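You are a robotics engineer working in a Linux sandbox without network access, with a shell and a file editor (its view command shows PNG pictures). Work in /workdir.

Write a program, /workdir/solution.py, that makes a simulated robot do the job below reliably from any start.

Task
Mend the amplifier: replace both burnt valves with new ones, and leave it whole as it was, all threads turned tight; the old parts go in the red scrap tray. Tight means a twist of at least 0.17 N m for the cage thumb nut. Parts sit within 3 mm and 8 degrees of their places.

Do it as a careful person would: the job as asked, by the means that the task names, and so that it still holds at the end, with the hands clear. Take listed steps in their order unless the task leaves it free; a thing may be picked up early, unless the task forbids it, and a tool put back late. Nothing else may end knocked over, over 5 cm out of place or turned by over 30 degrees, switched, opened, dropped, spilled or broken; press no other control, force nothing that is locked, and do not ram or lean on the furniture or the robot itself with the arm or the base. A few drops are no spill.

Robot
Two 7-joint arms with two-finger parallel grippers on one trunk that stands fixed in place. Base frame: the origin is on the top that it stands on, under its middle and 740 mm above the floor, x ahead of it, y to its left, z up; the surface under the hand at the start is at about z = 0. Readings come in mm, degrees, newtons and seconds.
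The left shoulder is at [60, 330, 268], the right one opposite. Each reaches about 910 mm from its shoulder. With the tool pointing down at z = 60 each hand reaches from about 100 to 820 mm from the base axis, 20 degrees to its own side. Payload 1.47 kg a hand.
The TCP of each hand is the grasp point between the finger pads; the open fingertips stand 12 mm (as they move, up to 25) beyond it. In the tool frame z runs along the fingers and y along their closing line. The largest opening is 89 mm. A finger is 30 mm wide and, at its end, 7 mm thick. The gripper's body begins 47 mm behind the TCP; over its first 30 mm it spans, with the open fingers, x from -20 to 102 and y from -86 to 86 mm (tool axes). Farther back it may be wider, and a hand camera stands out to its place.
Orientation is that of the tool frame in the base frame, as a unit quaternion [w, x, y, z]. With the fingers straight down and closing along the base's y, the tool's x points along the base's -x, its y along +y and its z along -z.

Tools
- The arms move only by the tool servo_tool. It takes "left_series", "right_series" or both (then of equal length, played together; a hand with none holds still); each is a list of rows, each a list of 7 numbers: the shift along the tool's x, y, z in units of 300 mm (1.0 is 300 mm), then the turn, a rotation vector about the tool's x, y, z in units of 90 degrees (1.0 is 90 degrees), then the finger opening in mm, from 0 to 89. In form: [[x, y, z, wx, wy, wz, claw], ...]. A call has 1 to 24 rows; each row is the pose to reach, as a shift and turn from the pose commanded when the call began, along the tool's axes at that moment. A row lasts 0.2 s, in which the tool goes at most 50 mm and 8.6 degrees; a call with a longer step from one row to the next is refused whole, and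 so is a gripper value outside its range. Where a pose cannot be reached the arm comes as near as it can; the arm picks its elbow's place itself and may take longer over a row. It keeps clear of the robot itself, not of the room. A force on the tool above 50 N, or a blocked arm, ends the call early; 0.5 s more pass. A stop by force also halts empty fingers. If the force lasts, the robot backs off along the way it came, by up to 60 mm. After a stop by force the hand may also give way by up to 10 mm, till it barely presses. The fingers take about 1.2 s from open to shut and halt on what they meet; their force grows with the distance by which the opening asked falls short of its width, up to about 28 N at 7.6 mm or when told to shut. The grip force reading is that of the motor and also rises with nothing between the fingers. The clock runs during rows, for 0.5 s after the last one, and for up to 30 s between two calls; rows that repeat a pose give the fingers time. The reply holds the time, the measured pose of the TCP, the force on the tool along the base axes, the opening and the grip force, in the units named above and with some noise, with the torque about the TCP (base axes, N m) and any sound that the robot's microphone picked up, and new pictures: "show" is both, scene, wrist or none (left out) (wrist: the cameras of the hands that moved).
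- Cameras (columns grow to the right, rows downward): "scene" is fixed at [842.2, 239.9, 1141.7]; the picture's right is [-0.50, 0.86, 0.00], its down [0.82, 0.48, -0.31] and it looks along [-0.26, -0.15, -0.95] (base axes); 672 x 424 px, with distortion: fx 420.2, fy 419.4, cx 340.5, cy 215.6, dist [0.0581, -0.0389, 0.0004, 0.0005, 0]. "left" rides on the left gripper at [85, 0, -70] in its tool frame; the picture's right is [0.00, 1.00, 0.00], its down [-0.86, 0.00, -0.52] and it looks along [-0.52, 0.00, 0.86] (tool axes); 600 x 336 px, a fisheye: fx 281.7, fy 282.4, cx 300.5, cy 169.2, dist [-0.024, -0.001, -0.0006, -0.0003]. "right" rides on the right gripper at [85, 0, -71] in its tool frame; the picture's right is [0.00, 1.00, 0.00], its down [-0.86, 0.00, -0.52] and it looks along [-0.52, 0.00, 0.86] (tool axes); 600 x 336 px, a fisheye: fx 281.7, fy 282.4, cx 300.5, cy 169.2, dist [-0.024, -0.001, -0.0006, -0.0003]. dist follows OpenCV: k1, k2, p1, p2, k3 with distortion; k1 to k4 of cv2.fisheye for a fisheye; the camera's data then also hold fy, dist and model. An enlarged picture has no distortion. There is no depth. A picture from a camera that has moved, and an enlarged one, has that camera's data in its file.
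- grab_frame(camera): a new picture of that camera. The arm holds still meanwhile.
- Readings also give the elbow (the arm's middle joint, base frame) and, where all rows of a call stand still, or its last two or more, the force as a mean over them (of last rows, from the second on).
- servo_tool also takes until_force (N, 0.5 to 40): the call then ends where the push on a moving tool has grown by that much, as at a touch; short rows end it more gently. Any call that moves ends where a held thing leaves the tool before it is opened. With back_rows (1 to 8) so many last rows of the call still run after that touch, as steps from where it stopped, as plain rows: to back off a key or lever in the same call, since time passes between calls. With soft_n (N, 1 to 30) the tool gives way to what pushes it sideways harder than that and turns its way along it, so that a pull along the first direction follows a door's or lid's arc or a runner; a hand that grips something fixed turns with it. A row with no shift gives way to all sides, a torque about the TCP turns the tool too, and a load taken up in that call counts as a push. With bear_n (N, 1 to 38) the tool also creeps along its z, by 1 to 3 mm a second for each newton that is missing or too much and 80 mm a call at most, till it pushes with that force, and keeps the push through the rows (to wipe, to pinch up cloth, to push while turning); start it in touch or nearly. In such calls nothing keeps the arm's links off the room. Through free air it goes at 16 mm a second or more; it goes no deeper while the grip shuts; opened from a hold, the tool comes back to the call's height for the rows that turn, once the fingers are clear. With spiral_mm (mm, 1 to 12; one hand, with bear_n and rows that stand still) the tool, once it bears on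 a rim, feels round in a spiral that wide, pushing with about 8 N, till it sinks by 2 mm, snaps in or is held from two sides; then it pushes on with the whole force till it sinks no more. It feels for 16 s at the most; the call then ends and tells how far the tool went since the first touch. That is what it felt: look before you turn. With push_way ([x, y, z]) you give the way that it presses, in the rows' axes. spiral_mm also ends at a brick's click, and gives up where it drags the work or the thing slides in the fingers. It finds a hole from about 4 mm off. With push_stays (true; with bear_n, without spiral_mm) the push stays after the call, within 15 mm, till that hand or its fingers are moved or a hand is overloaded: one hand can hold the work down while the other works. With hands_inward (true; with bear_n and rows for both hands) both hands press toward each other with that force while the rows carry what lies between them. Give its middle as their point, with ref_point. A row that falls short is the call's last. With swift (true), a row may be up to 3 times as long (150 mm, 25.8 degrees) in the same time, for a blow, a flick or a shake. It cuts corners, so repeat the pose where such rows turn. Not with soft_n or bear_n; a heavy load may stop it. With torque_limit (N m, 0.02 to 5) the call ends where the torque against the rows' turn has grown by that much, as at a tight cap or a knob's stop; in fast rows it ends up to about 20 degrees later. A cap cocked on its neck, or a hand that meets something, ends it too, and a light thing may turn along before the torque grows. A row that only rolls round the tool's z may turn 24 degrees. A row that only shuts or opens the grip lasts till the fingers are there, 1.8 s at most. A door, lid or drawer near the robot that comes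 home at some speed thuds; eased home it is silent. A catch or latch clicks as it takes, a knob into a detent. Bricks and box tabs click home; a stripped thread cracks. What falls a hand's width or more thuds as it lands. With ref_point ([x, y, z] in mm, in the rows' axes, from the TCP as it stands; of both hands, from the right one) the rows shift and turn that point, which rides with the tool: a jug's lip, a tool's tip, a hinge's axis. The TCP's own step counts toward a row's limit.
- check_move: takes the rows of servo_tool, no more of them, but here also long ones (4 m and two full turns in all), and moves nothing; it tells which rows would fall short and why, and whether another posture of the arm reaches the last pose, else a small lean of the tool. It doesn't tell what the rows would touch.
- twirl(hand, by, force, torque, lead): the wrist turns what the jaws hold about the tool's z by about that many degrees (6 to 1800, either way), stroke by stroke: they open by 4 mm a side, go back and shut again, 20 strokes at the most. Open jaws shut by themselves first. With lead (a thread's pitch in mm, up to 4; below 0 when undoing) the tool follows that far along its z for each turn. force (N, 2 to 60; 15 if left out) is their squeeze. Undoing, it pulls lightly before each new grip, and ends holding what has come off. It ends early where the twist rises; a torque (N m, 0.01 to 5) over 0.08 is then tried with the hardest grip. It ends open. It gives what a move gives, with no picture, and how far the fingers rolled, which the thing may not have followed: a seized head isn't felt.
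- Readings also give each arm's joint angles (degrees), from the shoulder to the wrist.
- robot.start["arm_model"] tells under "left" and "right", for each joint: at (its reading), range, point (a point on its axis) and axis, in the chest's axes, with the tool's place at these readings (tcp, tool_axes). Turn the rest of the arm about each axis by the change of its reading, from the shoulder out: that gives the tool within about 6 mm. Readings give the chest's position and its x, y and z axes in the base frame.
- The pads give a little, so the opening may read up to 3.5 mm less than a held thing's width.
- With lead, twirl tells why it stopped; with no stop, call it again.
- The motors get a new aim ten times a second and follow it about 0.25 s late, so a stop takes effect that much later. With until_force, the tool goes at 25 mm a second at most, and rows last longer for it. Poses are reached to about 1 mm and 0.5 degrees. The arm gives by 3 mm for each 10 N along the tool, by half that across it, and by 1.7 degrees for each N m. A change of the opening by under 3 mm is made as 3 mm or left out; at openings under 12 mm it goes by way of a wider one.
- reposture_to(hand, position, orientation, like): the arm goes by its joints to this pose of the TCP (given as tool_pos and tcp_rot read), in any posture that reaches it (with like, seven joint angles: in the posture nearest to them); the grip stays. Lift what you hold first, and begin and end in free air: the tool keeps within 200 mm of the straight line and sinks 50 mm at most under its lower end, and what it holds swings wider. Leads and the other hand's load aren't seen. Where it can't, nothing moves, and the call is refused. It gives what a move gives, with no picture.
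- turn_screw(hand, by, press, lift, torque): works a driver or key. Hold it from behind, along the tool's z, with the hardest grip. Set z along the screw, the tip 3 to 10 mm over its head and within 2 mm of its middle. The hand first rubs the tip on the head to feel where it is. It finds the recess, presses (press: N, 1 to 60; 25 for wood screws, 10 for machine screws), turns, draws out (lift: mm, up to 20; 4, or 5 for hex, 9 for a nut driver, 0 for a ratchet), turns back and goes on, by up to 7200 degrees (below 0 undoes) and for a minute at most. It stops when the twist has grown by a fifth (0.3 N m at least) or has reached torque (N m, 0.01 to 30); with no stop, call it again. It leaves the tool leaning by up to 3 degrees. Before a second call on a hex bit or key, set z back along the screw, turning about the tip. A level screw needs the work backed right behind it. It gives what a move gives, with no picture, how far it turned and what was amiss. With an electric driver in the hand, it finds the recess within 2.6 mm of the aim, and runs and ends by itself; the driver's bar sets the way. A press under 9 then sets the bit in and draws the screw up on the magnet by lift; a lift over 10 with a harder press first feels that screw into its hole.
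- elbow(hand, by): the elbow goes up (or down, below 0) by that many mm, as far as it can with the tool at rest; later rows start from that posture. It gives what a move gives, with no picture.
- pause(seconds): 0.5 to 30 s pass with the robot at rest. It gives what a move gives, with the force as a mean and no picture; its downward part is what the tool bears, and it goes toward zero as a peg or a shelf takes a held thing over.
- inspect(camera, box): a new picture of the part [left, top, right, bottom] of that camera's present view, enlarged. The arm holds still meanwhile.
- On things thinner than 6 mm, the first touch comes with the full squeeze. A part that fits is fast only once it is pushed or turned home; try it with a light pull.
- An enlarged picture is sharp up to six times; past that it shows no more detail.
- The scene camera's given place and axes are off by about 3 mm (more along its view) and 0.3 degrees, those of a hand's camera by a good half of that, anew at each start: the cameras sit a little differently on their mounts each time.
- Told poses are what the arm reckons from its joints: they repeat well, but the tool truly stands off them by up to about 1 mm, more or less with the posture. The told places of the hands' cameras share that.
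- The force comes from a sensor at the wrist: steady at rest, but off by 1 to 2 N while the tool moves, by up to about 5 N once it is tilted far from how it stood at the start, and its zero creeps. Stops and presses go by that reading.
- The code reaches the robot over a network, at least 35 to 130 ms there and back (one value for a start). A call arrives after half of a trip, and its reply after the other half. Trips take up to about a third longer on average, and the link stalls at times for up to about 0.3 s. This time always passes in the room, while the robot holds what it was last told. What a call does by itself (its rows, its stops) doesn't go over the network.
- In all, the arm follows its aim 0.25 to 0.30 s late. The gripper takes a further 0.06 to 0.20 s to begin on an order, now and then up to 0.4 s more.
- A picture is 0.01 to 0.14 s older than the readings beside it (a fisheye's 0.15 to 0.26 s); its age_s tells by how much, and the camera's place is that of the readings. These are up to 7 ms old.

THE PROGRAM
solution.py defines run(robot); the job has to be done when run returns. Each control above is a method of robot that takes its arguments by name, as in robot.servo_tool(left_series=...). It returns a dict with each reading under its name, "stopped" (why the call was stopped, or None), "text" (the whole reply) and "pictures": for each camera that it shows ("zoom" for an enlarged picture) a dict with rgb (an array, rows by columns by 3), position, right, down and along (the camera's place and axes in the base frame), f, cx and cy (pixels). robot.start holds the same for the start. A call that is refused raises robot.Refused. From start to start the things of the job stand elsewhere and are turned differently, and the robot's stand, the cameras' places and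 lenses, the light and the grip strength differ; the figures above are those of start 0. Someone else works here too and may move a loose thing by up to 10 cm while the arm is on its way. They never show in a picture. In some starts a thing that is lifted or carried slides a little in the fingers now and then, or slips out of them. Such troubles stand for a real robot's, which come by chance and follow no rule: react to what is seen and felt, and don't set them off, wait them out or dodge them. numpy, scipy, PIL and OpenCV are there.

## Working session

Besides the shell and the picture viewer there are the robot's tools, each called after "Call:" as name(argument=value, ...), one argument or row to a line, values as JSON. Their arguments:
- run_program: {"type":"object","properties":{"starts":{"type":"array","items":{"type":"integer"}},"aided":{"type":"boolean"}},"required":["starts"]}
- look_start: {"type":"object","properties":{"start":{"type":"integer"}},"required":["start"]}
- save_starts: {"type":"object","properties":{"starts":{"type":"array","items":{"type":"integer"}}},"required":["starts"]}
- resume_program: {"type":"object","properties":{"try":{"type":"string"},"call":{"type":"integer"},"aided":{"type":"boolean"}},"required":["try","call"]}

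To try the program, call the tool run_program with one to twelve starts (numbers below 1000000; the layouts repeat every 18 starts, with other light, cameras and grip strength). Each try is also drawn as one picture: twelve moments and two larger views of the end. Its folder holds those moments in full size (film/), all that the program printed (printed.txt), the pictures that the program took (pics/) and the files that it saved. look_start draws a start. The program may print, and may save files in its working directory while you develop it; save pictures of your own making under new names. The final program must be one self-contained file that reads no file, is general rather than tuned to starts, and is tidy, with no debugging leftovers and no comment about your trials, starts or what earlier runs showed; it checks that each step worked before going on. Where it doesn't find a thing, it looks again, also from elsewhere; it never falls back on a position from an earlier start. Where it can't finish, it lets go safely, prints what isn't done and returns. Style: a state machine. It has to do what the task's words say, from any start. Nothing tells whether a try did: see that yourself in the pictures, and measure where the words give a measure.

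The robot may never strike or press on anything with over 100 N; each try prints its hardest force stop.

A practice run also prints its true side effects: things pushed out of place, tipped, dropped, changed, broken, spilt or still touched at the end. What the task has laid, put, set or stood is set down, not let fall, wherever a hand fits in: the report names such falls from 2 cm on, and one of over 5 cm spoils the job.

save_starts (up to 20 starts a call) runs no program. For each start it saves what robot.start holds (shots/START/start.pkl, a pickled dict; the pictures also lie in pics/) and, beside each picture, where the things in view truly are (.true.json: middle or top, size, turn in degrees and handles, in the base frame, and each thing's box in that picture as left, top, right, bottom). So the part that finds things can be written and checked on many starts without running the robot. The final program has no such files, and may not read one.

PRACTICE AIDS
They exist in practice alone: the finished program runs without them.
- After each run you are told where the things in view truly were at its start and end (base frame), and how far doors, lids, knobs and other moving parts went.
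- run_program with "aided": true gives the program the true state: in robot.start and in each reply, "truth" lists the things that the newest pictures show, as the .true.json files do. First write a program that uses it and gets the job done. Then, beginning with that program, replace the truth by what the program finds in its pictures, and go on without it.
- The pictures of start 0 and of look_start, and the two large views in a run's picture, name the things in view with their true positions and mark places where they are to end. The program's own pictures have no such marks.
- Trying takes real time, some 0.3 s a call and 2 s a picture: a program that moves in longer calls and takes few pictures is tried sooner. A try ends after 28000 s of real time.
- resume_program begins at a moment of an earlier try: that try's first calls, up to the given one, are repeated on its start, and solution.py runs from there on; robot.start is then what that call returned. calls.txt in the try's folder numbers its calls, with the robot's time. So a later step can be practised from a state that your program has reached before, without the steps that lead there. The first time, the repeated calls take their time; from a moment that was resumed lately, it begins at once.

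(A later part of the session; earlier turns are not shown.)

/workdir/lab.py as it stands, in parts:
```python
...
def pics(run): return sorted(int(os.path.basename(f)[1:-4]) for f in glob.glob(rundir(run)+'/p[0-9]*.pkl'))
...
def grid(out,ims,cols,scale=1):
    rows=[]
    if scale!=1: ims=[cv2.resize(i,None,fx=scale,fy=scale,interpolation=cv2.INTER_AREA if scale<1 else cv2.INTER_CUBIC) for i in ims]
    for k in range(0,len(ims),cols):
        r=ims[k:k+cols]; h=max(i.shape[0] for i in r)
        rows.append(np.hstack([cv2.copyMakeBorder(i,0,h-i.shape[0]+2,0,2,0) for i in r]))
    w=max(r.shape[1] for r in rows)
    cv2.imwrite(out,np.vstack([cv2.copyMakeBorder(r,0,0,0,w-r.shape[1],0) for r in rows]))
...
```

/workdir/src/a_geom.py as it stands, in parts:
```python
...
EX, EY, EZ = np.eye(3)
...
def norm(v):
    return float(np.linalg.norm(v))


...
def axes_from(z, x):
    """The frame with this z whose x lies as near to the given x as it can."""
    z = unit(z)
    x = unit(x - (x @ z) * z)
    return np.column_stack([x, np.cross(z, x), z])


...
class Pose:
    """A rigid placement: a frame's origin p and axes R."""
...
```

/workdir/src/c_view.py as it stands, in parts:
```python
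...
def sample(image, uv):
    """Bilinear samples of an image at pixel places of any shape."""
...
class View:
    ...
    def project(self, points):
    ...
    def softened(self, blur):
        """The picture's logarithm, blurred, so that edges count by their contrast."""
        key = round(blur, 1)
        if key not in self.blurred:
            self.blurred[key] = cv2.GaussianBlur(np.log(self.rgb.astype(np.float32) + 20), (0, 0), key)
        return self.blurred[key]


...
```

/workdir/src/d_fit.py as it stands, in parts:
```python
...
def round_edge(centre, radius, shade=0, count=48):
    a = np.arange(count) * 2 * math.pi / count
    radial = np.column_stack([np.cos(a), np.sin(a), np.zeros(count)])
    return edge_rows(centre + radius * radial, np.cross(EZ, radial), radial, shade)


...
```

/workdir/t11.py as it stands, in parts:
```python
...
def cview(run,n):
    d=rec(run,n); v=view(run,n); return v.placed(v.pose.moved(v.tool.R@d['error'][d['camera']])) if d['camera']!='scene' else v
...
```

```bash
cd /workdir; cat src/h_hand.py src/dev.py; cat lab.py t11.py mock.py ts.sh tt.sh
```

```text
# ---------------------------------------------------------------- a hand that knows the room

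class Hand(Arm):
    """An arm that finds its way round the things, looks at them, takes them and lets them go."""

    def __init__(self, link, side, room):
        super().__init__(link, side)
        self.room, self.other = room, None
        self.home = Pose((420, 380 if side == "left" else -380, 360), pointing_down(0))

    def outward(self, point):
        return heading(point - self.chain.shoulder)

    def easiest(self, point, sides):
        """The camera's headings, those first that leave the wrist most room."""
        return sorted(sides, key=lambda side: abs(wrap(side - self.outward(point))))

    def skin(self, claw):
        if self.load:
            return np.vstack([gripper_points(self.load.width), self.load.points(self.load.hold)])
        return gripper_points(claw)

    def reaches(self, *poses):
        """Whether the tool gets from its home through these poses with the wrist off its stop."""
        start, joints = self.aim, self.joints
        for pose in (self.home, *poses):
            course = self.course(pose, start, joints)
            if course is None:
                return False
            start, joints = pose, course[1]
        return abs(joints[6]) < self.chain.high[6] - 8

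    def is_clear(self, poses, skin):
        """Whether a way keeps off the things, the other arm and whatever else lies on the table."""
        poses = [a.toward(b, share) for a, b in zip(poses, poses[1:]) for share in (0, 0.33, 0.67)] + poses[-1:]
        world = np.array([pose(skin) for pose in poses])
        other = self.other.shape() + ([box(self.other.pose * self.other.load.hold, *EXTENTS[self.other.load.kind])]
                                      if self.other.load else [])
        gaps = np.minimum(self.room.clearance(poses, skin), distance_to(other, world).min(1))
        heights = world[..., 2].min(1)
        gap, height = 22.0, 110.0
        for end in (0, -1):
            away = np.linalg.norm((world - world[end])[..., :2], axis=-1).max(1)
            gap = np.minimum(gap, gaps[end] - 2 + 0.2 * away)
            height = np.minimum(height, heights[end] - 10 + np.maximum(0, away - 60))
        return bool(np.all((gaps >= gap) & (heights >= height)))

    def way_to(self, goal, claw):
        """The poses on a clear way to the goal, straight or over the things; or None."""
        skin = self.skin(max(claw, self.claw))
        for height in (0, 150, 200, 250, 300, 370):
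            raised = [pose.moved(EZ * (height - pose.p[2])) for pose in (self.aim, goal) if pose.p[2] < height - 10]
            if height and not raised:
                continue
            poses, joints = [self.aim], self.joints
            for station in raised + [goal]:
                course = self.course(station, poses[-1], joints)
                if course is None:
                    break
                poses, joints = poses + course[0] + course[0][-1:], course[1]
            else:
                if self.is_clear(poses, skin):
                    return poses[1:]
        return None

    def try_flight(self, goal, claw=None):
        """Goes to the goal through free air and comes to rest there. Tells whether there was a way."""
        claw = self.claw if claw is None or self.load else claw
        if max(self.aim.gap(goal)) < 0.5 and claw == self.claw:
            return True
        poses = self.way_to(goal, claw)
        if poses is None:
            return False
        stopped = self.play([(pose, claw) for pose in poses + poses[-1:]], swift=True)
        self.check_load()
        if stopped:
            raise Setback(f"the {self.side} hand was stopped on its way: {stopped}")
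        if max(self.pose.gap(goal)) > 3:
            self.aim = self.pose
            self.go(goal, rest=1)
        return max(self.pose.gap(goal)) < 4

    def fly(self, goal, claw=None):
        if not (self.try_flight(goal, claw) or self.try_flight(self.home, claw) and self.try_flight(goal, claw)):
            raise Setback(f"the {self.side} hand finds no way to {goal.p.round()}")

    def go_home(self):
        self.fly(self.home, 89)

    def look(self, point, radius, distance, side=None, slant=18.0):
        """A close-up of the point from about that side, with the tool leaning outward if it is far."""
        outward = self.outward(point)
        side = outward if side is None else side
        for swing, lean in itertools.product((0, 35, -35, 70, -70), (0, 15, 30)):
            axes = turn(level(outward - 90), lean) @ pointing_down(side + swing)
            goal = self.camera.vantage(point, axes, distance, slant)
            if self.room.clearance([goal], self.skin(89))[0] > 12 and self.try_flight(goal, 89):
                return self.camera.close_up(point, radius)
        raise Setback(f"the {self.side} camera gets no view of {point.round()}")

    def calibrate(self, outline, pose, height, radius, distance):
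        """Finds how far the camera sits off its told place."""
        point = pose(EZ * height)
        side = self.outward(point)
        self.camera.error = np.zeros(3)
        views = [self.look(point, radius, distance, side + swing, slant) for swing, slant in ((-90, 32), (90, 32), (90, 6))]
        error = mount_error(views, outline, pose, [6, 6, 0, 0, 0, 3], height)
        if error is None:
            raise Setback(f"the {self.side} camera's views do not agree")
        self.camera.error = error
        return [view.placed(view.pose.moved(view.tool.R @ error)) for view in views]

    def move(self, *poses, **options):
        """A straight move that is to meet nothing."""
        stopped = self.go(*poses, **options)
        self.check_load()
        if stopped:
            raise Setback(f"the {self.side} hand was stopped: {stopped}")

    def feel(self, goal, force):
        """A slow straight move. Tells whether it met something."""
        stopped = self.go(goal, step=5, until_force=force)
        self.check_load()
        return bool(stopped)

    def check_load(self):
        part = self.load
        if part and self.opening < part.width - 6:
            part.state, part.pose, self.load = "missing", self.pose * part.hold, None
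            raise Setback(f"the {part.name} has slipped out of the {self.side} hand")

    def line_up(self, goal):
        """Goes to the goal exactly."""
        self.move(goal, step=25)
        self.settle(goal, 0.35, 2)

    def take(self, part, pose, tool, width):
        """Comes in along the tool's axis and shuts on the part."""
        depth, gape = (tool.p - self.aim.p) @ tool.R[:, 2], self.claw
        self.line_up(tool.advanced(-depth))
        before = self.aim
        if self.feel(before.advanced(depth), 5):
            short = (tool.p - self.pose.p) @ tool.R[:, 2]
            if short > 2.5:
                self.go(before)
                raise Setback(f"the {self.side} fingers met something {short:.0f} mm short of the {part.name}")
        self.settle(tool, 0.7, 1)
        found = self.grip(max(12, width - 14))
        if abs(found - width) > 3.5:
            self.grip(gape)
            self.go(before)
            raise Setback(f"the {self.side} fingers shut to {found:.0f} mm on the {part.name}")
        part.state, part.width, part.hold, self.load = "held", found, self.pose.inverse() * pose, part

    def let_go(self, state, back, gape=14):
        """Opens and draws back along the tool's axis."""
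        part, self.load = self.load, None
        part.state, part.pose = state, self.pose * part.hold
        self.grip(part.width + gape)
        self.move(self.aim.advanced(-back), step=20)

    def set_down(self, tool, state):
        """Lowers the load until it rests, with the tool about there, and lets go."""
        self.fly(tool.moved(EZ * 30))
        self.move(tool.moved(EZ * 12))
        touched = self.feel(tool.moved(-EZ * 10), 2.5)
        if not touched or self.pose.p[2] > tool.p[2] + 9:
            self.go(tool.moved(EZ * 30))
            raise Setback(f"the {self.load.name} does not come to rest where it should")
        self.let_go(state, 45)

    def see_load(self):
        """Measures how the load sits between the fingers, which keep it in their middle plane."""
        part = self.load
        outline, middle, radius = LOOKS[part.kind]
        pivot = part.hold(EZ * middle) * (1, 0, 1)
        held = Pose(pivot, axes_from(part.hold.R[:, 2] * (1, 0, 1), part.hold.R[:, 0])) * Pose(-EZ * middle, np.eye(3))
        if part.kind == "cage":
            held.R = axes_from(held.R[:, 2], held.R[:, 0] * (1, 0, 1))
        view = self.camera.close_up(self.pose(pivot), radius)
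        view.screens = self.finger_boxes()
        for shift, tilt in ((2, 3), (6, 12), (12, 25)):
            fit = fit_outline([view], outline, view.tool * held, [shift, 0.3, shift, 0, tilt, 0],
                              frame=view.tool * Pose(pivot, np.eye(3)))
            if fit.support > 0.45:
                part.hold = view.tool.inverse() * fit.pose
                return view
        raise Setback(f"the {part.name} is not seen as it should sit in the {self.side} hand")




# ---- development only
import time, pickle, os, json, sys, glob, io, traceback
_call = Link.call
def note(*a):
    with open('trace.txt', 'a') as f: print(*a, file=f)
def _traced(self, control, **k):
    t = time.time()
    r = _call(self, control, **k)
    self.n = getattr(self, 'n', 0) + 1
    hs = [h for h in HANDS if h + '_series' in k or k.get('hand') == h]
    s = f"#{self.n} t={self.latest['time_s']:.1f} ({time.time()-t:.0f}r) {control[:5]}"
    for h in hs:
        L = self.latest
        s += f" {h[0]}[{len(k.get(h+'_series',[]))}] {L[h+'_tool_pos']} F{L[h+'_wrist_force']} T{L[h+'_wrist_torque']} op {L[h+'_opening']}/{L[h+'_grip_force']} j7 {L[h+'_joint angles'][6]}".replace(', ', ',')
    s += ''.join(f' {a}={b}' for a, b in k.items() if a in ('until_force', 'bear_n', 'spiral_mm', 'torque_limit'))
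    ex = [l[:260] for l in r['text'].split('\n') if l and not l.startswith(('left_', 'right_', 'chest', 'time_s', 'left joints', 'right joints', 'truth'))]
    if control in ('inspect', 'grab_frame'):
        key = 'zoom' if control == 'inspect' else k['camera']
        s += ' ' + k['camera']; ex = []
        pickle.dump({'pic': r['pictures'][key], 'camera': k['camera'], 'error': {h: a.camera.error for h, a in JOB[0].scene.arms.items()},
                     'state': {a: b for a, b in self.latest.items() if a not in ('pictures', 'arm_model')}}, open(f'p{self.n:03d}.pkl', 'wb'))
    note(s, *[e.replace('the force on the tool changed by as much as was asked; the commanded pose now lies on the row\'s line, as far along as the tool got', 'FORCE') for e in ex])
    return r
Link.call = _traced
JOB = []
def P(p): return f"{p.p.round(1).tolist()} yaw {p.yaw:.1f} z{p.R[:,2].round(3).tolist()}".replace(', ', ',')
_fit = fit_outline
def fit_outline(views, outline, pose, slack, *a, **k):
    f = _fit(views, outline, pose, slack, *a, **k)
    who = sys._getframe(1).f_code.co_name
    if who not in ('fit_loose_valve', '<genexpr>'):
        note(f"     fit {who} {outline.__name__} sup {f.support:.2f} seen {f.seen:.2f} moved {(f.pose.p-pose.p).round(1).tolist()} {pose.gap(f.pose)[1]:.1f}deg -> {P(f.pose)}")
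    return f
def _logged(name, show):
    inner = globals()[name]
    def outer(*a, **k):
        r = inner(*a, **k); note('     ', name, show(r)); return r
    globals()[name] = outer
_logged('mount_error', lambda r: None if r is None else r.round(2))
_logged('stripe_turned', lambda r: f"{P(r[0])} clarity {r[1]:.2f}")
_logged('fit_loose_valve', lambda r: [f"{m:.2f} {P(p)}" for m, p in r[:2]])
class _Pick(pickle.Pickler):
    def persistent_id(self, o): return 'robot' if o is JOB[0].link.robot else None
    def reducer_override(self, o):
        if isinstance(o, type) and o.__name__ in ('Job', 'Link', 'Room', 'Hand', 'Part', 'Pose', 'Camera', 'View', 'Kinematics'):
            return eval, (f"__import__('builtins').LIB['{o.__name__}']",)
        return NotImplemented
def load_job(path, robot):
    import builtins; builtins.LIB = globals()
    class U(pickle.Unpickler):
        def persistent_load(self, i): return robot
    return U(open(path, 'rb')).load()
_step = Job.step
def _stepped(self, state):
    JOB[:] = [self]
    if state != 'choose':
        n = getattr(self.link, 'n', 0)
        for v in [self.scene.lens, self.left.camera.lens, self.right.camera.lens]: v.blurred = {}
        _Pick(open(f'ck_{n:03d}_{state}.pkl', 'wb')).dump((self, state))
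        note(f'== {state} (call {n}) real {time.time()-T0:.0f}s', [p.state for p in self.room.parts])
        tr = [(t['name'][:9], t.get('centre'), t['yaw'], t.get('tilt')) for t in self.link.latest.get('truth', []) if t['name'] in ('new valve', 'cage thumb nut', 'valve cage', 'burnt valve', 'valve block')]
        if tr: note('     truth', str(tr).replace('.0', '').replace(', ', ','))
    if state in STOP_AT and getattr(self.link, 'n', 0) > N0[0]: print('stopping at', state); return None
    k = len(self.setbacks)
    nxt = _step(self, state)
    if len(self.setbacks) > k:
        note('!! SETBACK', state)
        if len(self.setbacks) - N0[1] >= MAX_SETBACKS: return None
    return nxt
Job.step = _stepped
T0 = time.time(); STOP_AT = (); RESUME = None; MAX_SETBACKS = 1; N0 = [0, 0]
_run = run
def run(robot):
    if not RESUME:
        pickle.dump(dict(robot.start), open('start.pkl', 'wb'))
        return _run(robot)
    job, state = load_job(glob.glob('/workdir/runs/' + RESUME + '*')[0], robot)
    job.link.latest.update(robot.start); N0[:] = job.link.n, len(job.setbacks); JOB[:] = [job]
    state = globals().get('FIX', lambda j, s: s)(job, state)
    while state: state = job.step(state)
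import glob,pickle,sys,json,time,os
def use(*names):
    g=globals()
    for n in names: exec(compile(open(f'/workdir/src/{n}.py').read(),n,'exec'),g)
use(*[os.path.basename(f)[:-3] for f in sorted(glob.glob('/workdir/src/[a-z]_*.py'))])
MODEL=pickle.load(open('/workdir/shots/0/start.pkl','rb'))['arm_model']
def rundir(run): return sorted(glob.glob(f'/workdir/runs/{run}*'))[0]
def rec(run,n): return pickle.load(open(rundir(run)+f'/p{n:03d}.pkl','rb'))
def pics(run): return sorted(int(os.path.basename(f)[1:-4]) for f in glob.glob(rundir(run)+'/p[0-9]*.pkl'))
class Fake:
    def __init__(s,state): s.start=dict(state); s.start.setdefault('arm_model',MODEL)
def arms_of(state):
    link=Link(Fake(state)); return {h:Arm(link,h) for h in HANDS}
def mkview(pic,cam,state):
    arms=arms_of(state); own=arms.get(cam)
    v=View(pic,own.pose if own else None,[b for a in arms.values() for b in a.shape(with_camera=a is not own)]); v.cam=cam
    return v
GREY={}
def view(run,n):
    d=rec(run,n); v=mkview(d['pic'],d['camera'],d['state'])
    if run not in GREY:
        try: GREY[run]={c:w.grey for c,w in start(run)[1].items()}
        except Exception: GREY[run]={c:np.full(3,130.) for c in ('scene','left','right')}
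    v.grey=GREY[run][d['camera']]; return v
def truth(run,n): return rec(run,n)['state'].get('truth',[])
def ortho(v,A,z,xr,yr,res=0.25,tick=10):
    xs=np.arange(xr[0],xr[1],res); ys=np.arange(yr[1],yr[0],-res)
    X,Y=np.meshgrid(xs,ys); P=A(np.stack([X,Y,np.full_like(X,z)],-1))
    im=sample(v.rgb,v.project(P))[:,:,::-1].copy()
    for x in range(int(math.ceil(xr[0]/tick))*tick,int(xr[1]),tick):
        u=int((x-xr[0])/res); cv2.line(im,(u,0),(u,6),(0,255,0),1)
        if x%(2*tick)==0: cv2.putText(im,str(x),(u-10,18),0,.35,(0,255,0),1)
    for y in range(int(math.ceil(yr[0]/tick))*tick,int(yr[1]),tick):
        u=int((yr[1]-y)/res); cv2.line(im,(0,u),(6,u),(0,255,0),1)
        if y%(2*tick)==0: cv2.putText(im,str(y),(8,u+4),0,.35,(0,255,0),1)
    return im
def grid(out,ims,cols,scale=1):
    rows=[]
    if scale!=1: ims=[cv2.resize(i,None,fx=scale,fy=scale,interpolation=cv2.INTER_AREA if scale<1 else cv2.INTER_CUBIC) for i in ims]
    for k in range(0,len(ims),cols):
        r=ims[k:k+cols]; h=max(i.shape[0] for i in r)
        rows.append(np.hstack([cv2.copyMakeBorder(i,0,h-i.shape[0]+2,0,2,0) for i in r]))
    w=max(r.shape[1] for r in rows)
    cv2.imwrite(out,np.vstack([cv2.copyMakeBorder(r,0,0,0,w-r.shape[1],0) for r in rows]))
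def dots(v,P,im=None,col=(0,255,0),r=14):
    im=v.rgb[:,:,::-1].copy() if im is None else im
    for u in v.project(P):
        if np.all(np.abs(u)<5000): cv2.circle(im,(int(round(u[0]*16)),int(round(u[1]*16))),r,col,-1,cv2.LINE_AA,4)
    return im
def draw(v,outline,pose,im=None,col=(0,255,0),screens=()):
    P=pose(outline(pose.inverse()(v.pose.p))[:,:3])
    return dots(v,P[~hidden_by(list(screens)+v.screens,v.pose.p,P)],im,col)
def wire(v,boxes,im=None,col=(0,255,255)):
    im=v.rgb[:,:,::-1].copy() if im is None else im
    for pose,lo,hi in boxes:
        for ax in range(3):
            o=[k for k in range(3) if k!=ax]
            for a in (lo,hi):
                for b in (lo,hi):
                    P=np.zeros((12,3)); P[:,ax]=np.linspace(lo[ax],hi[ax],12); P[:,o[0]]=a[o[0]]; P[:,o[1]]=b[o[1]]
                    P=pose(P); P=P[(P-v.pose.p)@v.pose.R[:,2]>5]
                    if len(P)>1: cv2.polylines(im,[np.clip(v.project(P),-5000,5000).astype(np.int32)],False,col,1,cv2.LINE_AA)
    return im
def start(s):
    d=pickle.load(open(f'/workdir/shots/{s}/start.pkl' if isinstance(s,int) else rundir(s)+'/start.pkl','rb'))
    V={c:mkview(p,c,d) for c,p in d['pictures'].items()}
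    for v in V.values(): v.grey=v.table_grey()
    if not isinstance(s,int): return d,V,d.get('truth')
    T=[]
    for c in V:
        for t in json.load(open(f'/workdir/shots/{s}/pics/000_{c}.true.json'))['things']:
            if not any(u['name']==t['name'] and u.get('centre')==t.get('centre') for u in T): T.append(t)
    return d,V,T
def tr(T,name): return [t for t in T if t['name']==name]
RUNS=['011_start22','011_start30']+[f'012_start{s}' for s in (49,52,53,50,46,43,38,42)]
from lab import *
import lab
def cview(run,n):
    d=rec(run,n); v=view(run,n); return v.placed(v.pose.moved(v.tool.R@d['error'][d['camera']])) if d['camera']!='scene' else v
if __name__=='__main__':
  ims=[]; run='013_start3'
  for n in (99,116,168,209):
    n=min(pics(run),key=lambda k:abs(k-n)); v=cview(run,n); v.screens=[]
    H=v.tool*Pose((0,0,32),axes_from(-EZ,EX)); ims.append(draw(v,valve_outline,H)); print(n)
  grid('v/a.png',ims,2,1.5)
"""Kinematic dry run: no physics, fits succeed at their guess."""
import sys
import lab
from lab import *
G=vars(lab)
class Mock:
    def __init__(s,n):
        s.start,s.V,s.T=start(n); s.now=dict(s.start); s.t=0; s.width={'left':0,'right':0}; s.calls=0
        arms=arms_of(s.start); s.chain={h:a.chain for h,a in arms.items()}; s.aim={h:a.pose for h,a in arms.items()}; s.worst=[]
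    def servo_tool(s,**k):
        h='left' if 'left_series' in k else 'right'; base=s.aim[h]; j=np.array(s.now[h+'_joint angles']); last=np.zeros(7); s.calls+=1
        assert 1<=len(k[h+'_series'])<=24
        for r in k[h+'_series']:
            r=np.array(r); f=3 if k.get('swift') else 1
            d=norm(r[:3]-last[:3])*300; a=norm(rotvec(from_rotvec(last[3:6]*90).T@from_rotvec(r[3:6]*90)))
            pure=d<1e-3 and norm(r[3:5]-last[3:5])<1e-4
            assert d<=50*f and a<=(24 if pure and f==1 else 8.6*f),(d,a,k.keys()); last=r
            assert 0<=r[6]<=89
            p=base*Pose(r[:3]*300,from_rotvec(r[3:6]*90)); q=s.chain[h].solve(p,j,0.5)
            if q is None or abs(q[6])>178: s.worst.append((s.calls,h,p.p.round()))
            if q is not None: j=q
            s.t+=0.2
        s.aim[h]=p; x,y,z,w=Rotation.from_matrix(p.R).as_quat(); s.t+=.6
        if r[6]>s.width[h]: s.width[h]=0
        s.now.update({h+'_tool_pos':list(p.p),h+'_tcp_rot':[w,x,y,z],h+'_joint angles':list(j),h+'_opening':max(r[6],s.width[h]),'time_s':s.t})
        tight='torque_limit' in k and JOB.part.rise<0.9
        return dict(s.now,stopped='torque' if tight else None)
    def inspect(s,camera,box): return dict(s.now,pictures={'zoom':s.start['pictures'][camera]})
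    def grab_frame(s,camera): return dict(s.now,pictures={camera:s.start['pictures'][camera]})
real_fit=fit_outline
G['fit_outline']=lambda views,outline,pose,*a,**k: Fit(pose,0.8,1.0)
G['mount_error']=lambda *a: vec(.01,0,0)
G['stripe_turned']=lambda v,p,s: (p*flat_pose(0,0,-90 if abs(p.R[2,2])>.9 else np.random.uniform(-180,180)),.3)
_take=Hand.take
def take(self,part,pose,tool,width):
    self.link.robot.width[self.side]=0; self._w=width; g=self.grip
    def grip(c,rest=0): self.link.robot.width[self.side]=width; return g(c,rest)
    self.grip=grip; _take(self,part,pose,tool,width); del self.grip
Hand.take=take
_grip=Arm.play
def play(self,steps,**k):
    if steps and steps[-1][1]<13: self.link.robot.width[self.side]=24.8
    return _grip(self,steps,**k)
Hand.play=play
def feel(self,goal,force):
    who=sys._getframe(1).f_code.co_name
    up={'set_down':10,'lower_onto':4+(6 if self.load and self.load.kind=='nut' else 0)}.get(who,0)
    self.go(goal.moved(EZ*up),step=5); return up>0
Hand.feel=feel
_furn=Room.furnish; _map=Room.map_floor
def furnish(self,views):
    T=JOB.link.robot.T; V=list(JOB.link.robot.V.values()); _furn(self,V)
    c=tr(T,'valve cage')[0]; self.amplifier=flat_pose(*c['centre'][:2],c['yaw']); return True
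Room.furnish=furnish; Room.map_floor=lambda self,v:_map(self,list(JOB.link.robot.V.values()))
def find_valves(self):
    self.left.go_home(); self.right.look(self.room.block.p,300,400,100); self.right.calibrate(block_outline,self.room.block,23,130,240)
    for v,t in zip(self.room.new,tr(self.link.robot.T,'new valve')):
        c=np.array(t['centre'],float)
        if t['tilt']==0: v.state,v.pose='standing',flat_pose(*c[:2],t['yaw'],54)
        else:
            v.state='loose'; slope=90-t['tilt'] if t['tilt']<80 else -2
            ps=[Pose(c,(flat_pose(0,0,t['yaw']+a)*resting_valve(slope,0)).R) for a in (FLIP*90,0,180,45,135)]
            v.pose=next((p for p in ps if distance_to(self.room.boxes(v),p(np.outer([-28,0,28],EZ))).min()>11),ps[0])
    return 'choose'
Job.find_valves=find_valves
def see_lying(self,hand,near,floor,screens):
    for sw in (70,-70): hand.look(near*(1,1,0)+EZ*18,95,230,hand.outward(near)+sw,16)
Job.see_lying=see_lying
Job.check_tray=lambda self:(self.see_tray(self.left),'choose')[1]
FLIP=1
if __name__=='__main__':
  for n in [int(a) for a in sys.argv[1:]]:
    t0=time.time(); np.random.seed(n); FLIP=1 if n<18 else -1; robot=Mock(n); JOB=job=Job(robot); state='survey'; seq=[]
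    while state:
        t1=time.time()
        if state!='choose': seq.append(state)
        if state=='fetch_part': seq[-1]+=str(job.part.pose.p[:2].round().astype(int).tolist())
        state=job.step(state)
        if time.time()-t1>8: seq[-1]+=f'<{time.time()-t1:.0f}s>'
        if job.setbacks: break
    print(n,'OK' if not job.setbacks else 'FAIL',f'sim {robot.t:.0f}s calls {robot.calls} cpu {time.time()-t0:.0f}s',' '.join(s for s in seq if '<' in s or '[' in s or s in('set_aside',)),seq[-1],robot.worst[:2],flush=True)
#!/bin/bash
# ts.sh run [pattern] : states and fits of a trace
cat runs/$1*/printed.txt; grep -v "^#\|truth" runs/$1*/trace.txt | grep "${2:-.}" | cut -c1-170 | sed "s/'fitted'/F/g; s/'missing'/?/g; s/'loose'/L/g; s/'scrapped'/S/g; s/'mended'/M/g"
#!/bin/bash
# tt.sh run from to : calls of a trace
awk -v a=$2 -v b=$3 '/^#/{n=substr($1,2)+0} n>=a&&n<=b' runs/$1*/trace.txt | grep -v "truth" | sed "s/ servo / /; s/'fitted'/F/g; s/'missing'/?/g; s/'loose'/L/g; s/'scrapped'/S/g; s/'mended'/M/g; s/stopped in row/STOP/; s/(left hand)//; s/(right hand)//" | cut -c1-${4:-330}
```

```bash
cd /workdir; cat t7.py; python3 t7.py 2>&1 | head -60; python3 t11.py
```

```text
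from lab import *
main=('amplifier chassis','valve cage','new valve','cage thumb nut','burnt valve','red scrap tray','amplifier leaflet','valve block')
for s in range(18):
    d,V,T=start(s)
    f=lambda t,k='centre': f"({t[k][0]:.0f},{t[k][1]:.0f},{t[k][2]:.0f}|{t['yaw']})"
    B=Plan(list(V.values()),(520,0),(300,560),6.0).locate(BLOCK_PATTERN,np.arange(0,180,5))[0][1]
    print(s,'amp',f(tr(T,'valve cage')[0]),'tray',f(tr(T,'red scrap tray')[0],'top'),'leaf',f(tr(T,'amplifier leaflet')[0]),'blk',B.p[:2].round(),round(B.yaw),'valves',*[f(t) for t in tr(T,'new valve')])
    print('     ',[(t['name'][:14],[int(v) for v in t.get('centre',t.get('top'))]) for t in T if t['name'] not in main][:5])
0 amp (525,169,96|88.0) tray (653,496,3|113.0) leaf (263,140,133|81.0) blk [ 622. -132.] 95 valves (510,-165,16|-17.0) (666,-52,15|9.0)
      [('green band t-s', [461, -444, 46]), ('orange jack pl', [364, 546, 16]), ('blue jack plug', [324, 546, 16]), ('orange jack pl', [398, 546, 16]), ('blue jack plug', [290, 546, 16])]
1 amp (615,133,96|58.0) tray (689,432,3|85.0) leaf (281,25,133|95.0) blk [ 616. -192.] 85 valves (673,-112,15|22.0) (691,-235,15|-13.0)
      []
2 amp (562,87,96|102.0) tray (575,414,3|71.0) leaf (213,-21,133|93.0) blk [ 574. -276.] 80 valves (523,-355,16|41.0) (583,-237,54|80.0)
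      []
3 amp (489,57,96|112.0) tray (615,391,3|94.0) leaf (217,-18,133|86.0) blk [ 610. -240.] 85 valves (608,-277,54|85.0) (518,-187,16|-98.0)
      []
4 amp (495,39,96|85.0) tray (609,380,3|96.0) leaf (281,-77,133|92.0) blk [ 622. -282.] 85 valves (685,-267,15|175.0) (624,-250,54|87.0)
      [('blue jack plug', [324, 396, 16]), ('orange jack pl', [364, 396, 16]), ('blue jack plug', [290, 396, 16]), ('orange jack pl', [398, 396, 16]), ('pink jack plug', [250, 396, 16])]
5 amp (564,68,96|65.0) tray (590,374,3|79.0) leaf (236,110,133|92.0) blk [ 580. -228.] 90 valves (580,-267,54|90.0) (634,-249,16|161.0)
      [('orange jack pl', [348, 446, 16]), ('orange jack pl', [314, 446, 16]), ('blue jack plug', [274, 446, 16]), ('blue jack plug', [240, 446, 16])]
6 amp (579,64,96|98.0) tray (612,371,3|96.0) leaf (221,31,133|105.0) blk [ 598. -264.] 85 valves (596,-294,54|87.0) (601,-220,54|87.0)
      []
7 amp (537,83,96|135.0) tray (552,415,3|92.0) leaf (226,91,133|92.0) blk [ 616. -216.] 125 valves (654,-310,15|-76.0) (458,-209,16|-50.0)
      [('orange jack pl', [348, 446, 16]), ('orange jack pl', [314, 446, 16]), ('blue jack plug', [274, 446, 16]), ('blue jack plug', [240, 446, 16]), ('pink jack plug', [200, 446, 16])]
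8 amp (456,96,96|89.0) tray (559,403,3|90.0) leaf (167,6,133|91.0) blk [ 538. -258.] 95 valves (545,-296,54|95.0) (659,-199,15|-90.0)
      []
9 amp (515,125,96|74.0) tray (680,431,3|87.0) leaf (269,163,133|87.0) blk [ 640. -228.] 100 valves (650,-261,54|98.0) (713,-220,16|-9.0)
      [('green band t-s', [461, -494, 46])]
10 amp (497,79,96|68.0) tray (518,426,3|82.0) leaf (231,126,133|93.0) blk [ 598. -246.] 80 valves (643,-322,15|-29.0) (492,-335,15|-72.0)
      []
11 amp (469,80,96|92.0) tray (581,387,3|104.0) leaf (222,22,133|75.0) blk [ 544. -228.] 80 valves (544,-262,54|79.0) (558,-189,54|79.0)
      [('orange jack pl', [348, 446, 16]), ('orange jack pl', [314, 446, 16])]
12 amp (529,140,96|82.0) tray (565,472,3|55.0) leaf (274,146,133|84.0) blk [ 622. -180.] 90 valves (590,-282,15|-99.0) (591,-75,15|91.0)
      [('green band t-s', [461, -494, 46]), ('blue jack plug', [324, 496, 16]), ('blue jack plug', [290, 496, 16])]
13 amp (561,68,96|88.0) tray (563,417,3|55.0) leaf (220,0,133|83.0) blk [ 598. -246.] 85 valves (665,-236,15|-3.0) (604,-138,40|-40.0)
      []
14 amp (611,25,96|74.0) tray (622,369,3|58.0) leaf (269,104,133|92.0) blk [ 622. -312.] 90 valves (573,-300,15|-1.0) (631,-416,15|-92.0)
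      [('blue jack plug', [324, 396, 16]), ('orange jack pl', [364, 396, 16]), ('blue jack plug', [290, 396, 16]), ('orange jack pl', [398, 396, 16]), ('pink jack plug', [250, 396, 16])]
15 amp (647,93,96|85.0) tray (589,417,3|85.0) leaf (219,76,133|94.0) blk [ 592. -270.] 95 valves (601,-313,54|95.0) (480,-233,15|-79.0)
      [('orange jack pl', [348, 446, 16]), ('orange jack pl', [314, 446, 16]), ('blue jack plug', [274, 446, 16]), ('blue jack plug', [240, 446, 16]), ('pink jack plug', [200, 446, 16])]
16 amp (591,62,96|113.0) tray (557,385,3|88.0) leaf (234,44,133|101.0) blk [ 574. -234.] 90 valves (572,-324,15|81.0) (634,-165,15|178.0)
      []
17 amp (651,166,96|92.0) tray (674,464,3|98.0) leaf (278,229,133|96.0) blk [ 634. -132.] 90 valves (578,-137,15|-7.0) (690,-87,15|-8.0)
      [('green band t-s', [461, -444, 46]), ('orange jack pl', [398, 546, 16]), ('orange jack pl', [364, 546, 16]), ('blue jack plug', [324, 546, 16]), ('blue jack plug', [290, 546, 16])]
99
116
168
209
```

View /workdir/v/a.png

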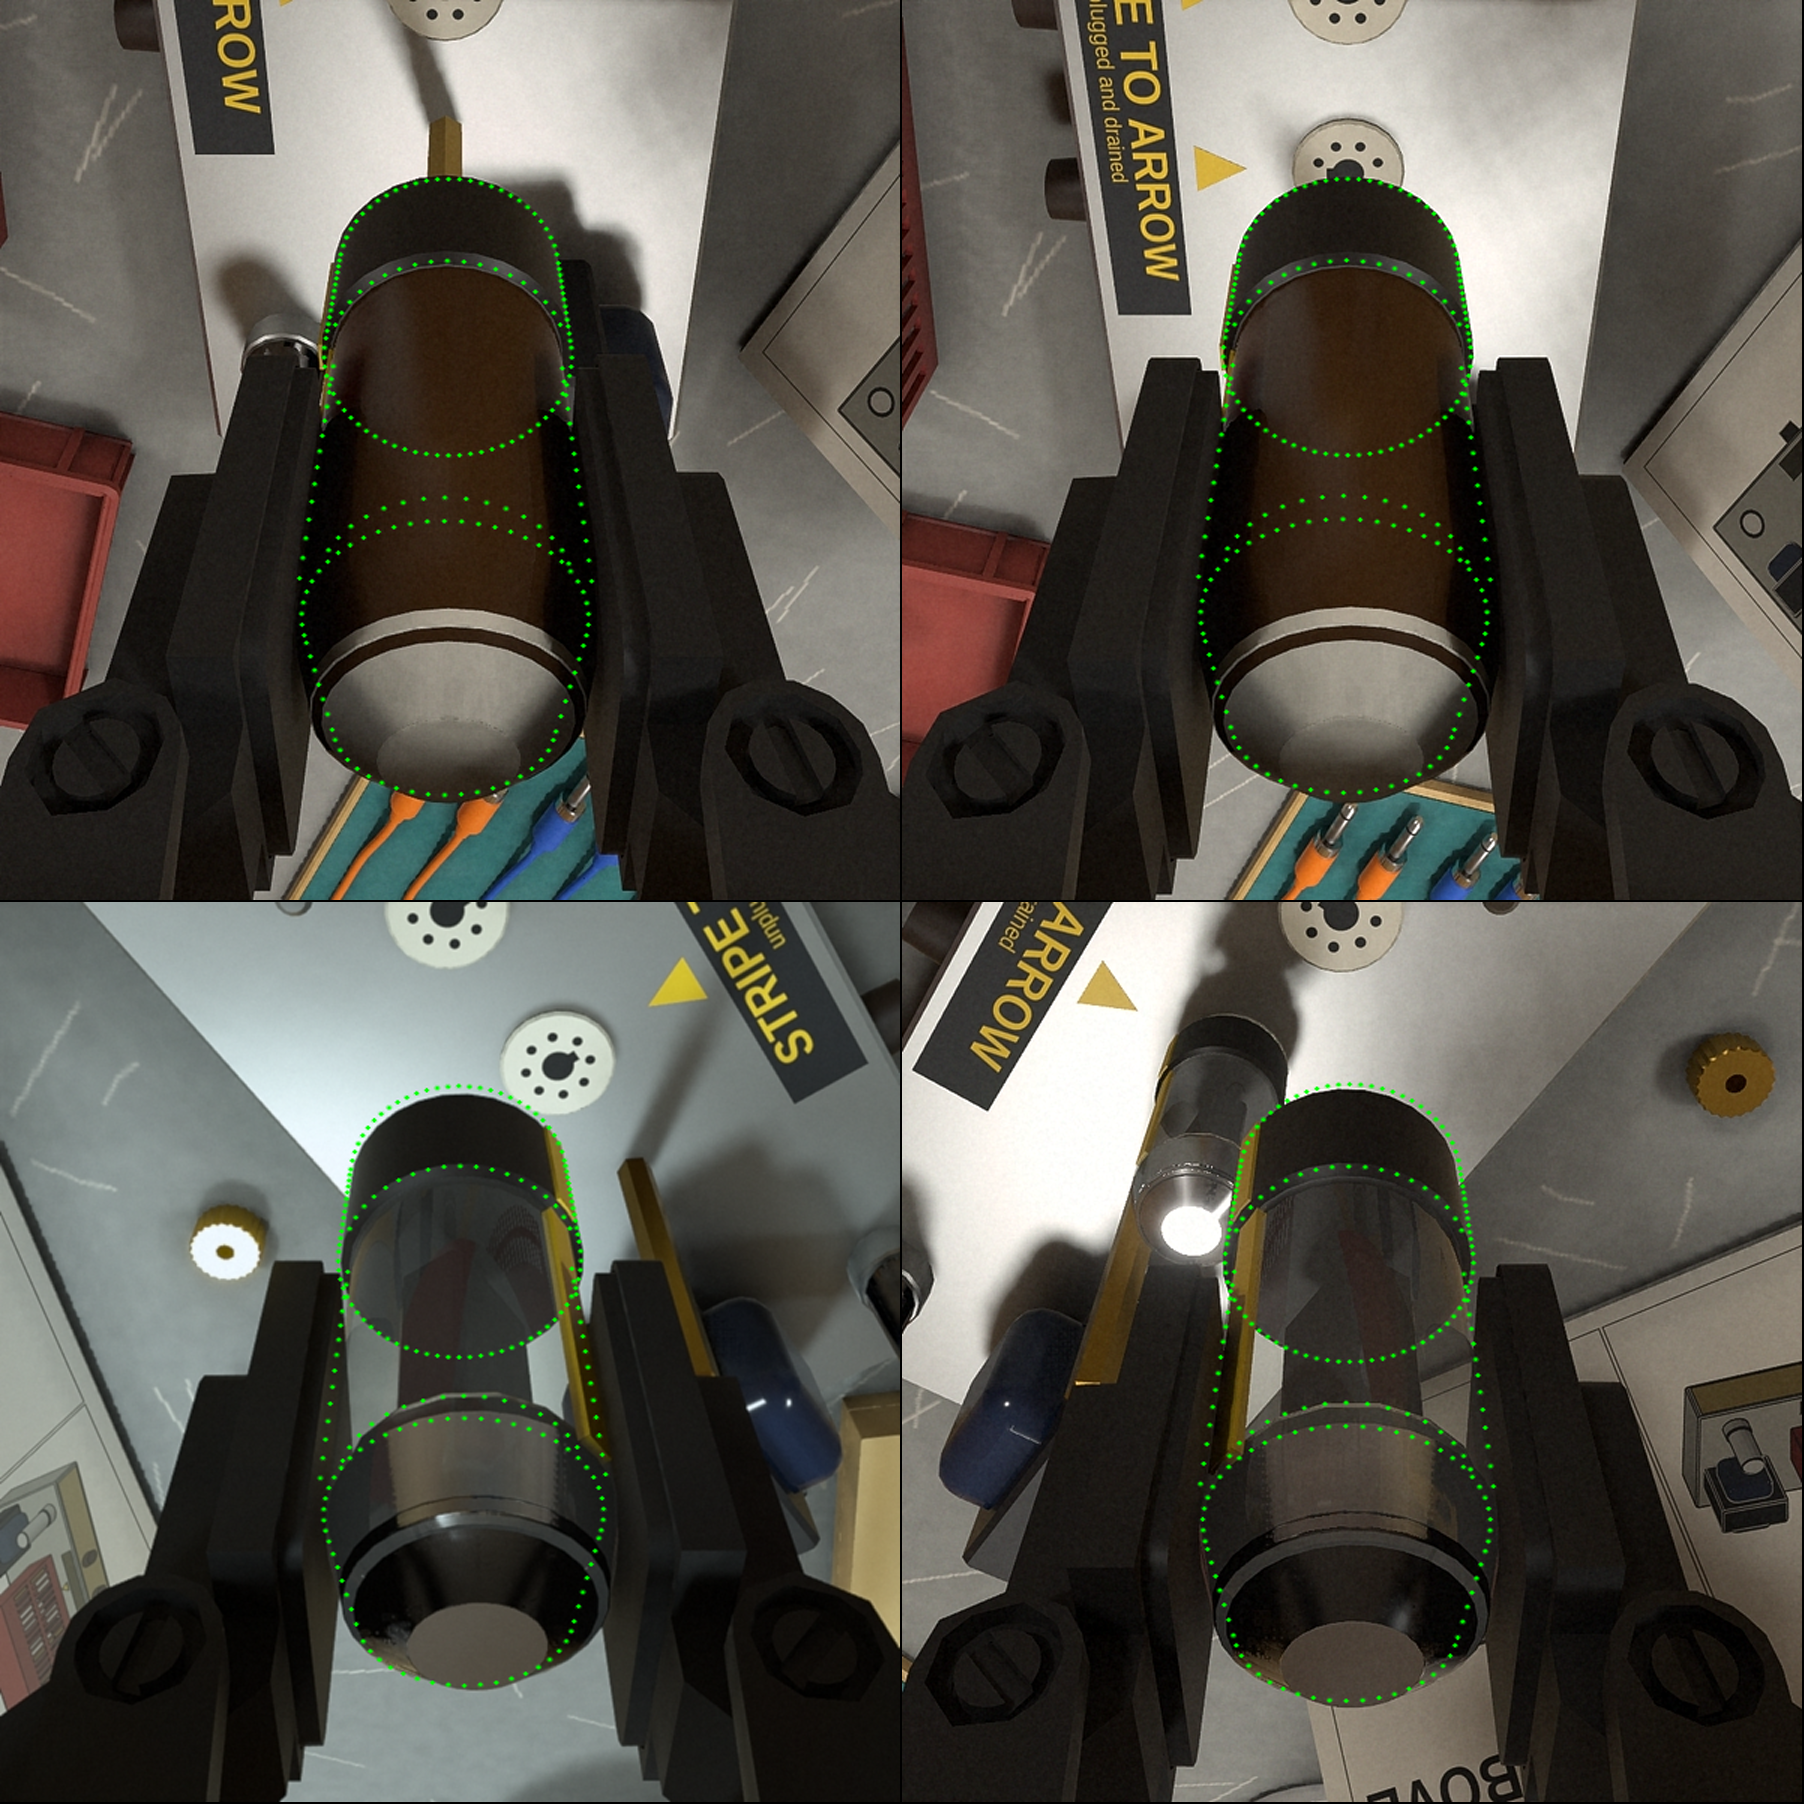

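```bash
cd /workdir; cat > t12.py <<'E'
from t11 import *
run='013_start3'
for n in (99,116,168,209):
    v=cview(run,n); v.screens=[]
    H=v.tool*Pose((0,0,32),axes_from(-EZ,EX))
    im=v.softened(1.0); 
    zs=np.arange(20,47,0.25); rs=np.arange(5,16,0.1); S=np.zeros((len(zs),len(rs)))
    a=np.radians(np.arange(-120,121,3))
    rad=np.column_stack([np.cos(a),np.sin(a),0*a])
    for i,z in enumerate(zs):
        for j,r in enumerate(rs):
            p=H(rad*r+EZ*z); u=v.project(p); u2=v.project(H(rad*(r+.1)+EZ*z)); d=u2-u; d/=np.linalg.norm(d,axis=1,keepdims=True)
            s=np.abs((sample(im,u+d)-sample(im,u-d)).mean(1)); S[i,j]=np.mean(s/(s+.05))
    mx=ndimage.maximum_filter(S,size=(9,7))==S
    print(n,[(float(zs[i]),round(float(rs[j]),1),round(float(S[i,j]),2)) for i,j in sorted(zip(*np.nonzero(mx)),key=lambda t:-S[t])[:7]])
E
python3 t12.py; ./ts.sh 013_start3 "valve_outline\|socket\|==" | head -70
```

```text
99 [(40.75, 11.5, 0.8), (39.5, 12.2, 0.77), (41.0, 12.0, 0.75), (37.5, 10.2, 0.69), (42.0, 12.9, 0.69), (42.75, 12.1, 0.68), (36.5, 9.0, 0.66)]
116 [(39.0, 11.6, 0.71), (41.0, 11.7, 0.7), (37.5, 10.0, 0.69), (42.25, 11.6, 0.69), (40.25, 10.8, 0.66), (39.75, 12.4, 0.66), (38.75, 9.2, 0.66)]
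168 [(41.25, 11.7, 0.74), (45.0, 6.9, 0.65), (36.25, 5.8, 0.62), (35.25, 6.4, 0.61), (39.25, 11.6, 0.6), (37.0, 6.5, 0.6), (40.5, 12.7, 0.6)]
209 [(41.25, 11.3, 0.7), (40.75, 12.3, 0.68), (39.25, 12.6, 0.63), (41.25, 10.4, 0.63), (22.75, 8.5, 0.62), (39.25, 10.3, 0.62), (36.75, 7.5, 0.61)]
== survey (call 0) real 0s [F, F, F, F, F, ?, ?]
== measure (call 8) real 25s [F, F, F, F, F, ?, ?]
== undo_nut (call 16) real 42s [F, F, F, F, F, ?, ?]
== park (call 38) real 213s ['held', F, F, F, F, ?, ?]
== undo_nut (call 44) real 255s [L, F, F, F, F, ?, ?]
== park (call 67) real 399s [L, 'held', F, F, F, ?, ?]
== lift_cage (call 73) real 436s [L, L, F, F, F, ?, ?]
== park (call 82) real 457s [L, L, 'held', F, F, ?, ?]
== pull_valve (call 88) real 483s [L, L, L, F, F, ?, ?]
== scrap (call 98) real 511s [L, L, L, 'held', F, ?, ?]
     fit see_load valve_outline sup 0.61 seen 0.93 moved [-0.1, 1.4, -1.4] 3.7deg -> [477.4,83.3,215.2] yaw 21.6 z[-0.024,0.059,0.998]
== check_tray (call 106) real 540s [L, L, L, S, F, ?, ?]
== pull_valve (call 108) real 546s [L, L, L, S, F, ?, ?]
== scrap (call 115) real 570s [L, L, L, S, 'held', ?, ?]
     fit see_load valve_outline sup 0.60 seen 0.89 moved [-0.5, 1.2, -0.7] 3.6deg -> [497.1,35.0,215.4] yaw 21.6 z[-0.02,0.054,0.998]
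== check_tray (call 123) real 592s [L, L, L, S, S, ?, ?]
== find_valves (call 125) real 598s [L, L, L, S, S, ?, ?]
     fit find_valves valve_outline sup 0.06 seen 1.00 moved [0.8, -0.8, 0.0] 1.6deg -> [615.4,-204.7,54.0] yaw 85.3 z[0.026,-0.011,1.0]
     fit find_valves valve_outline sup 0.70 seen 1.00 moved [-0.1, 0.8, 0.0] 0.9deg -> [608.5,-276.9,54.0] yaw 85.3 z[-0.007,0.014,1.0]
== fetch_standing (call 150) real 679s [L, L, L, S, S, 'standing', L]
     fit circle valve_outline sup 0.55 seen 1.00 moved [0.3, 0.1, 0.0] 1.0deg -> [608.7,-276.9,54.0] yaw 85.3 z[-0.006,-0.004,1.0]
== plug (call 166) real 718s [L, L, L, S, S, 'held', L]
     fit see_load valve_outline sup 0.65 seen 0.94 moved [0.4, -0.0, -0.4] 3.2deg -> [480.3,80.6,207.1] yaw 21.5 z[0.006,0.057,0.998]
     fit plug socket_outline sup 1.00 seen 1.00 moved [1.0, -0.8, -0.0] 0.1deg -> [479.7,80.8,54.0] yaw 21.7 z[-0.0,0.0,1.0]
== fetch_lying (call 178) real 761s [L, L, L, S, S, M, L]
     fit fetch_lying valve_outline sup 0.69 seen 1.00 moved [-1.2, -0.3, -0.0] 0.6deg -> [517.6,-187.5,15.3] yaw 175.4 z[-0.996,0.079,-0.035]
== hand_over (call 188) real 788s [L, L, L, S, S, M, 'held']
     fit see_load valve_outline sup 0.54 seen 0.91 moved [0.6, -1.3, 0.2] 0.7deg -> [500.6,-131.4,270.5] yaw -76.9 z[0.133,0.766,0.629]
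     fit circle valve_outline sup 0.52 seen 0.84 moved [-1.0, 1.7, -0.4] 0.8deg -> [499.6,-129.7,270.2] yaw -76.6 z[0.136,0.774,0.619]
== plug (call 207) real 847s [L, L, L, S, S, M, 'held']
     fit see_load valve_outline sup 0.65 seen 0.93 moved [0.4, 0.2, -0.1] 2.6deg -> [498.3,32.4,208.6] yaw 21.6 z[0.041,-0.014,0.999]
     fit plug socket_outline sup 1.00 seen 1.00 moved [-0.1, 0.2, 0.0] 0.0deg -> [497.8,33.4,54.0] yaw 21.6 z[-0.0,0.0,1.0]
== fetch_part (call 219) real 888s [L, L, L, S, S, M, M]
== fit_cage (call 228) real 907s [L, L, 'held', S, S, M, M]
== fetch_part (call 238) real 943s [L, L, M, S, S, M, M]
== fit_nut (call 247) real 964s ['held', L, M, S, S, M, M]
== fetch_part (call 282) real 1280s [M, L, M, S, S, M, M]
== fit_nut (call 291) real 1304s [M, 'held', M, S, S, M, M]
== finish (call 326) real 1630s [M, M, M, S, S, M, M]
```

```bash
cd /workdir; cat > t12.py <<'E'
from t11 import *
from scipy.optimize import least_squares
run='013_start3'
v=cview(run,99); v.screens=[]
H=v.tool*Pose((0,0,32),axes_from(-EZ,EX))
def ring_(z,r): return v.project(H(round_edge(EZ*z,r,0,360)[:,:3]))*1.5+.25
for name,top,w in (('shoulder',607,277),('chamf',626,268),('cone',641,252),('flat',717,142),('basetop',261,240)):
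    s=least_squares(lambda p:[ring_(*p)[:,1].min()-top,np.ptp(ring_(*p)[:,0])-w],[38,13]); u=ring_(*s.x); print(name,s.x.round(2),u[:,1].max(),u[:,0].min(),u[:,0].max())
ims=[]
for n in (99,168):
    v=cview(run,n); ims.append(cv2.resize(np.clip((v.rgb[330:560,170:430,::-1]/255.)**.5*255,0,255).astype(np.uint8),None,fx=3,fy=3,interpolation=cv2.INTER_CUBIC))
for n in pics(run):
    if 128<n<165 or 178<n<205: print(n,end=' ')
grid('v/a.png',ims,2)
E
python3 t12.py
```

```text
shoulder [39.34 12.21] 783.9585353994933 305.3900105232499 582.3900105232491
chamf [40.8  11.66] 795.2812509097676 309.73514326988936 577.7351432698584
cone [41.64 10.88] 799.075329618733 317.6446237820906 569.6446237818717
flat [45.08  5.94] 803.4438065983325 372.2568422919518 514.2568422919508
basetop [-9.75 15.28] 453.3901923201653 327.48313185112323 567.4831318511242
130 132 134 136 138 140 142 144 146 148 150 153 155 157 180 190 193 195 197 
```

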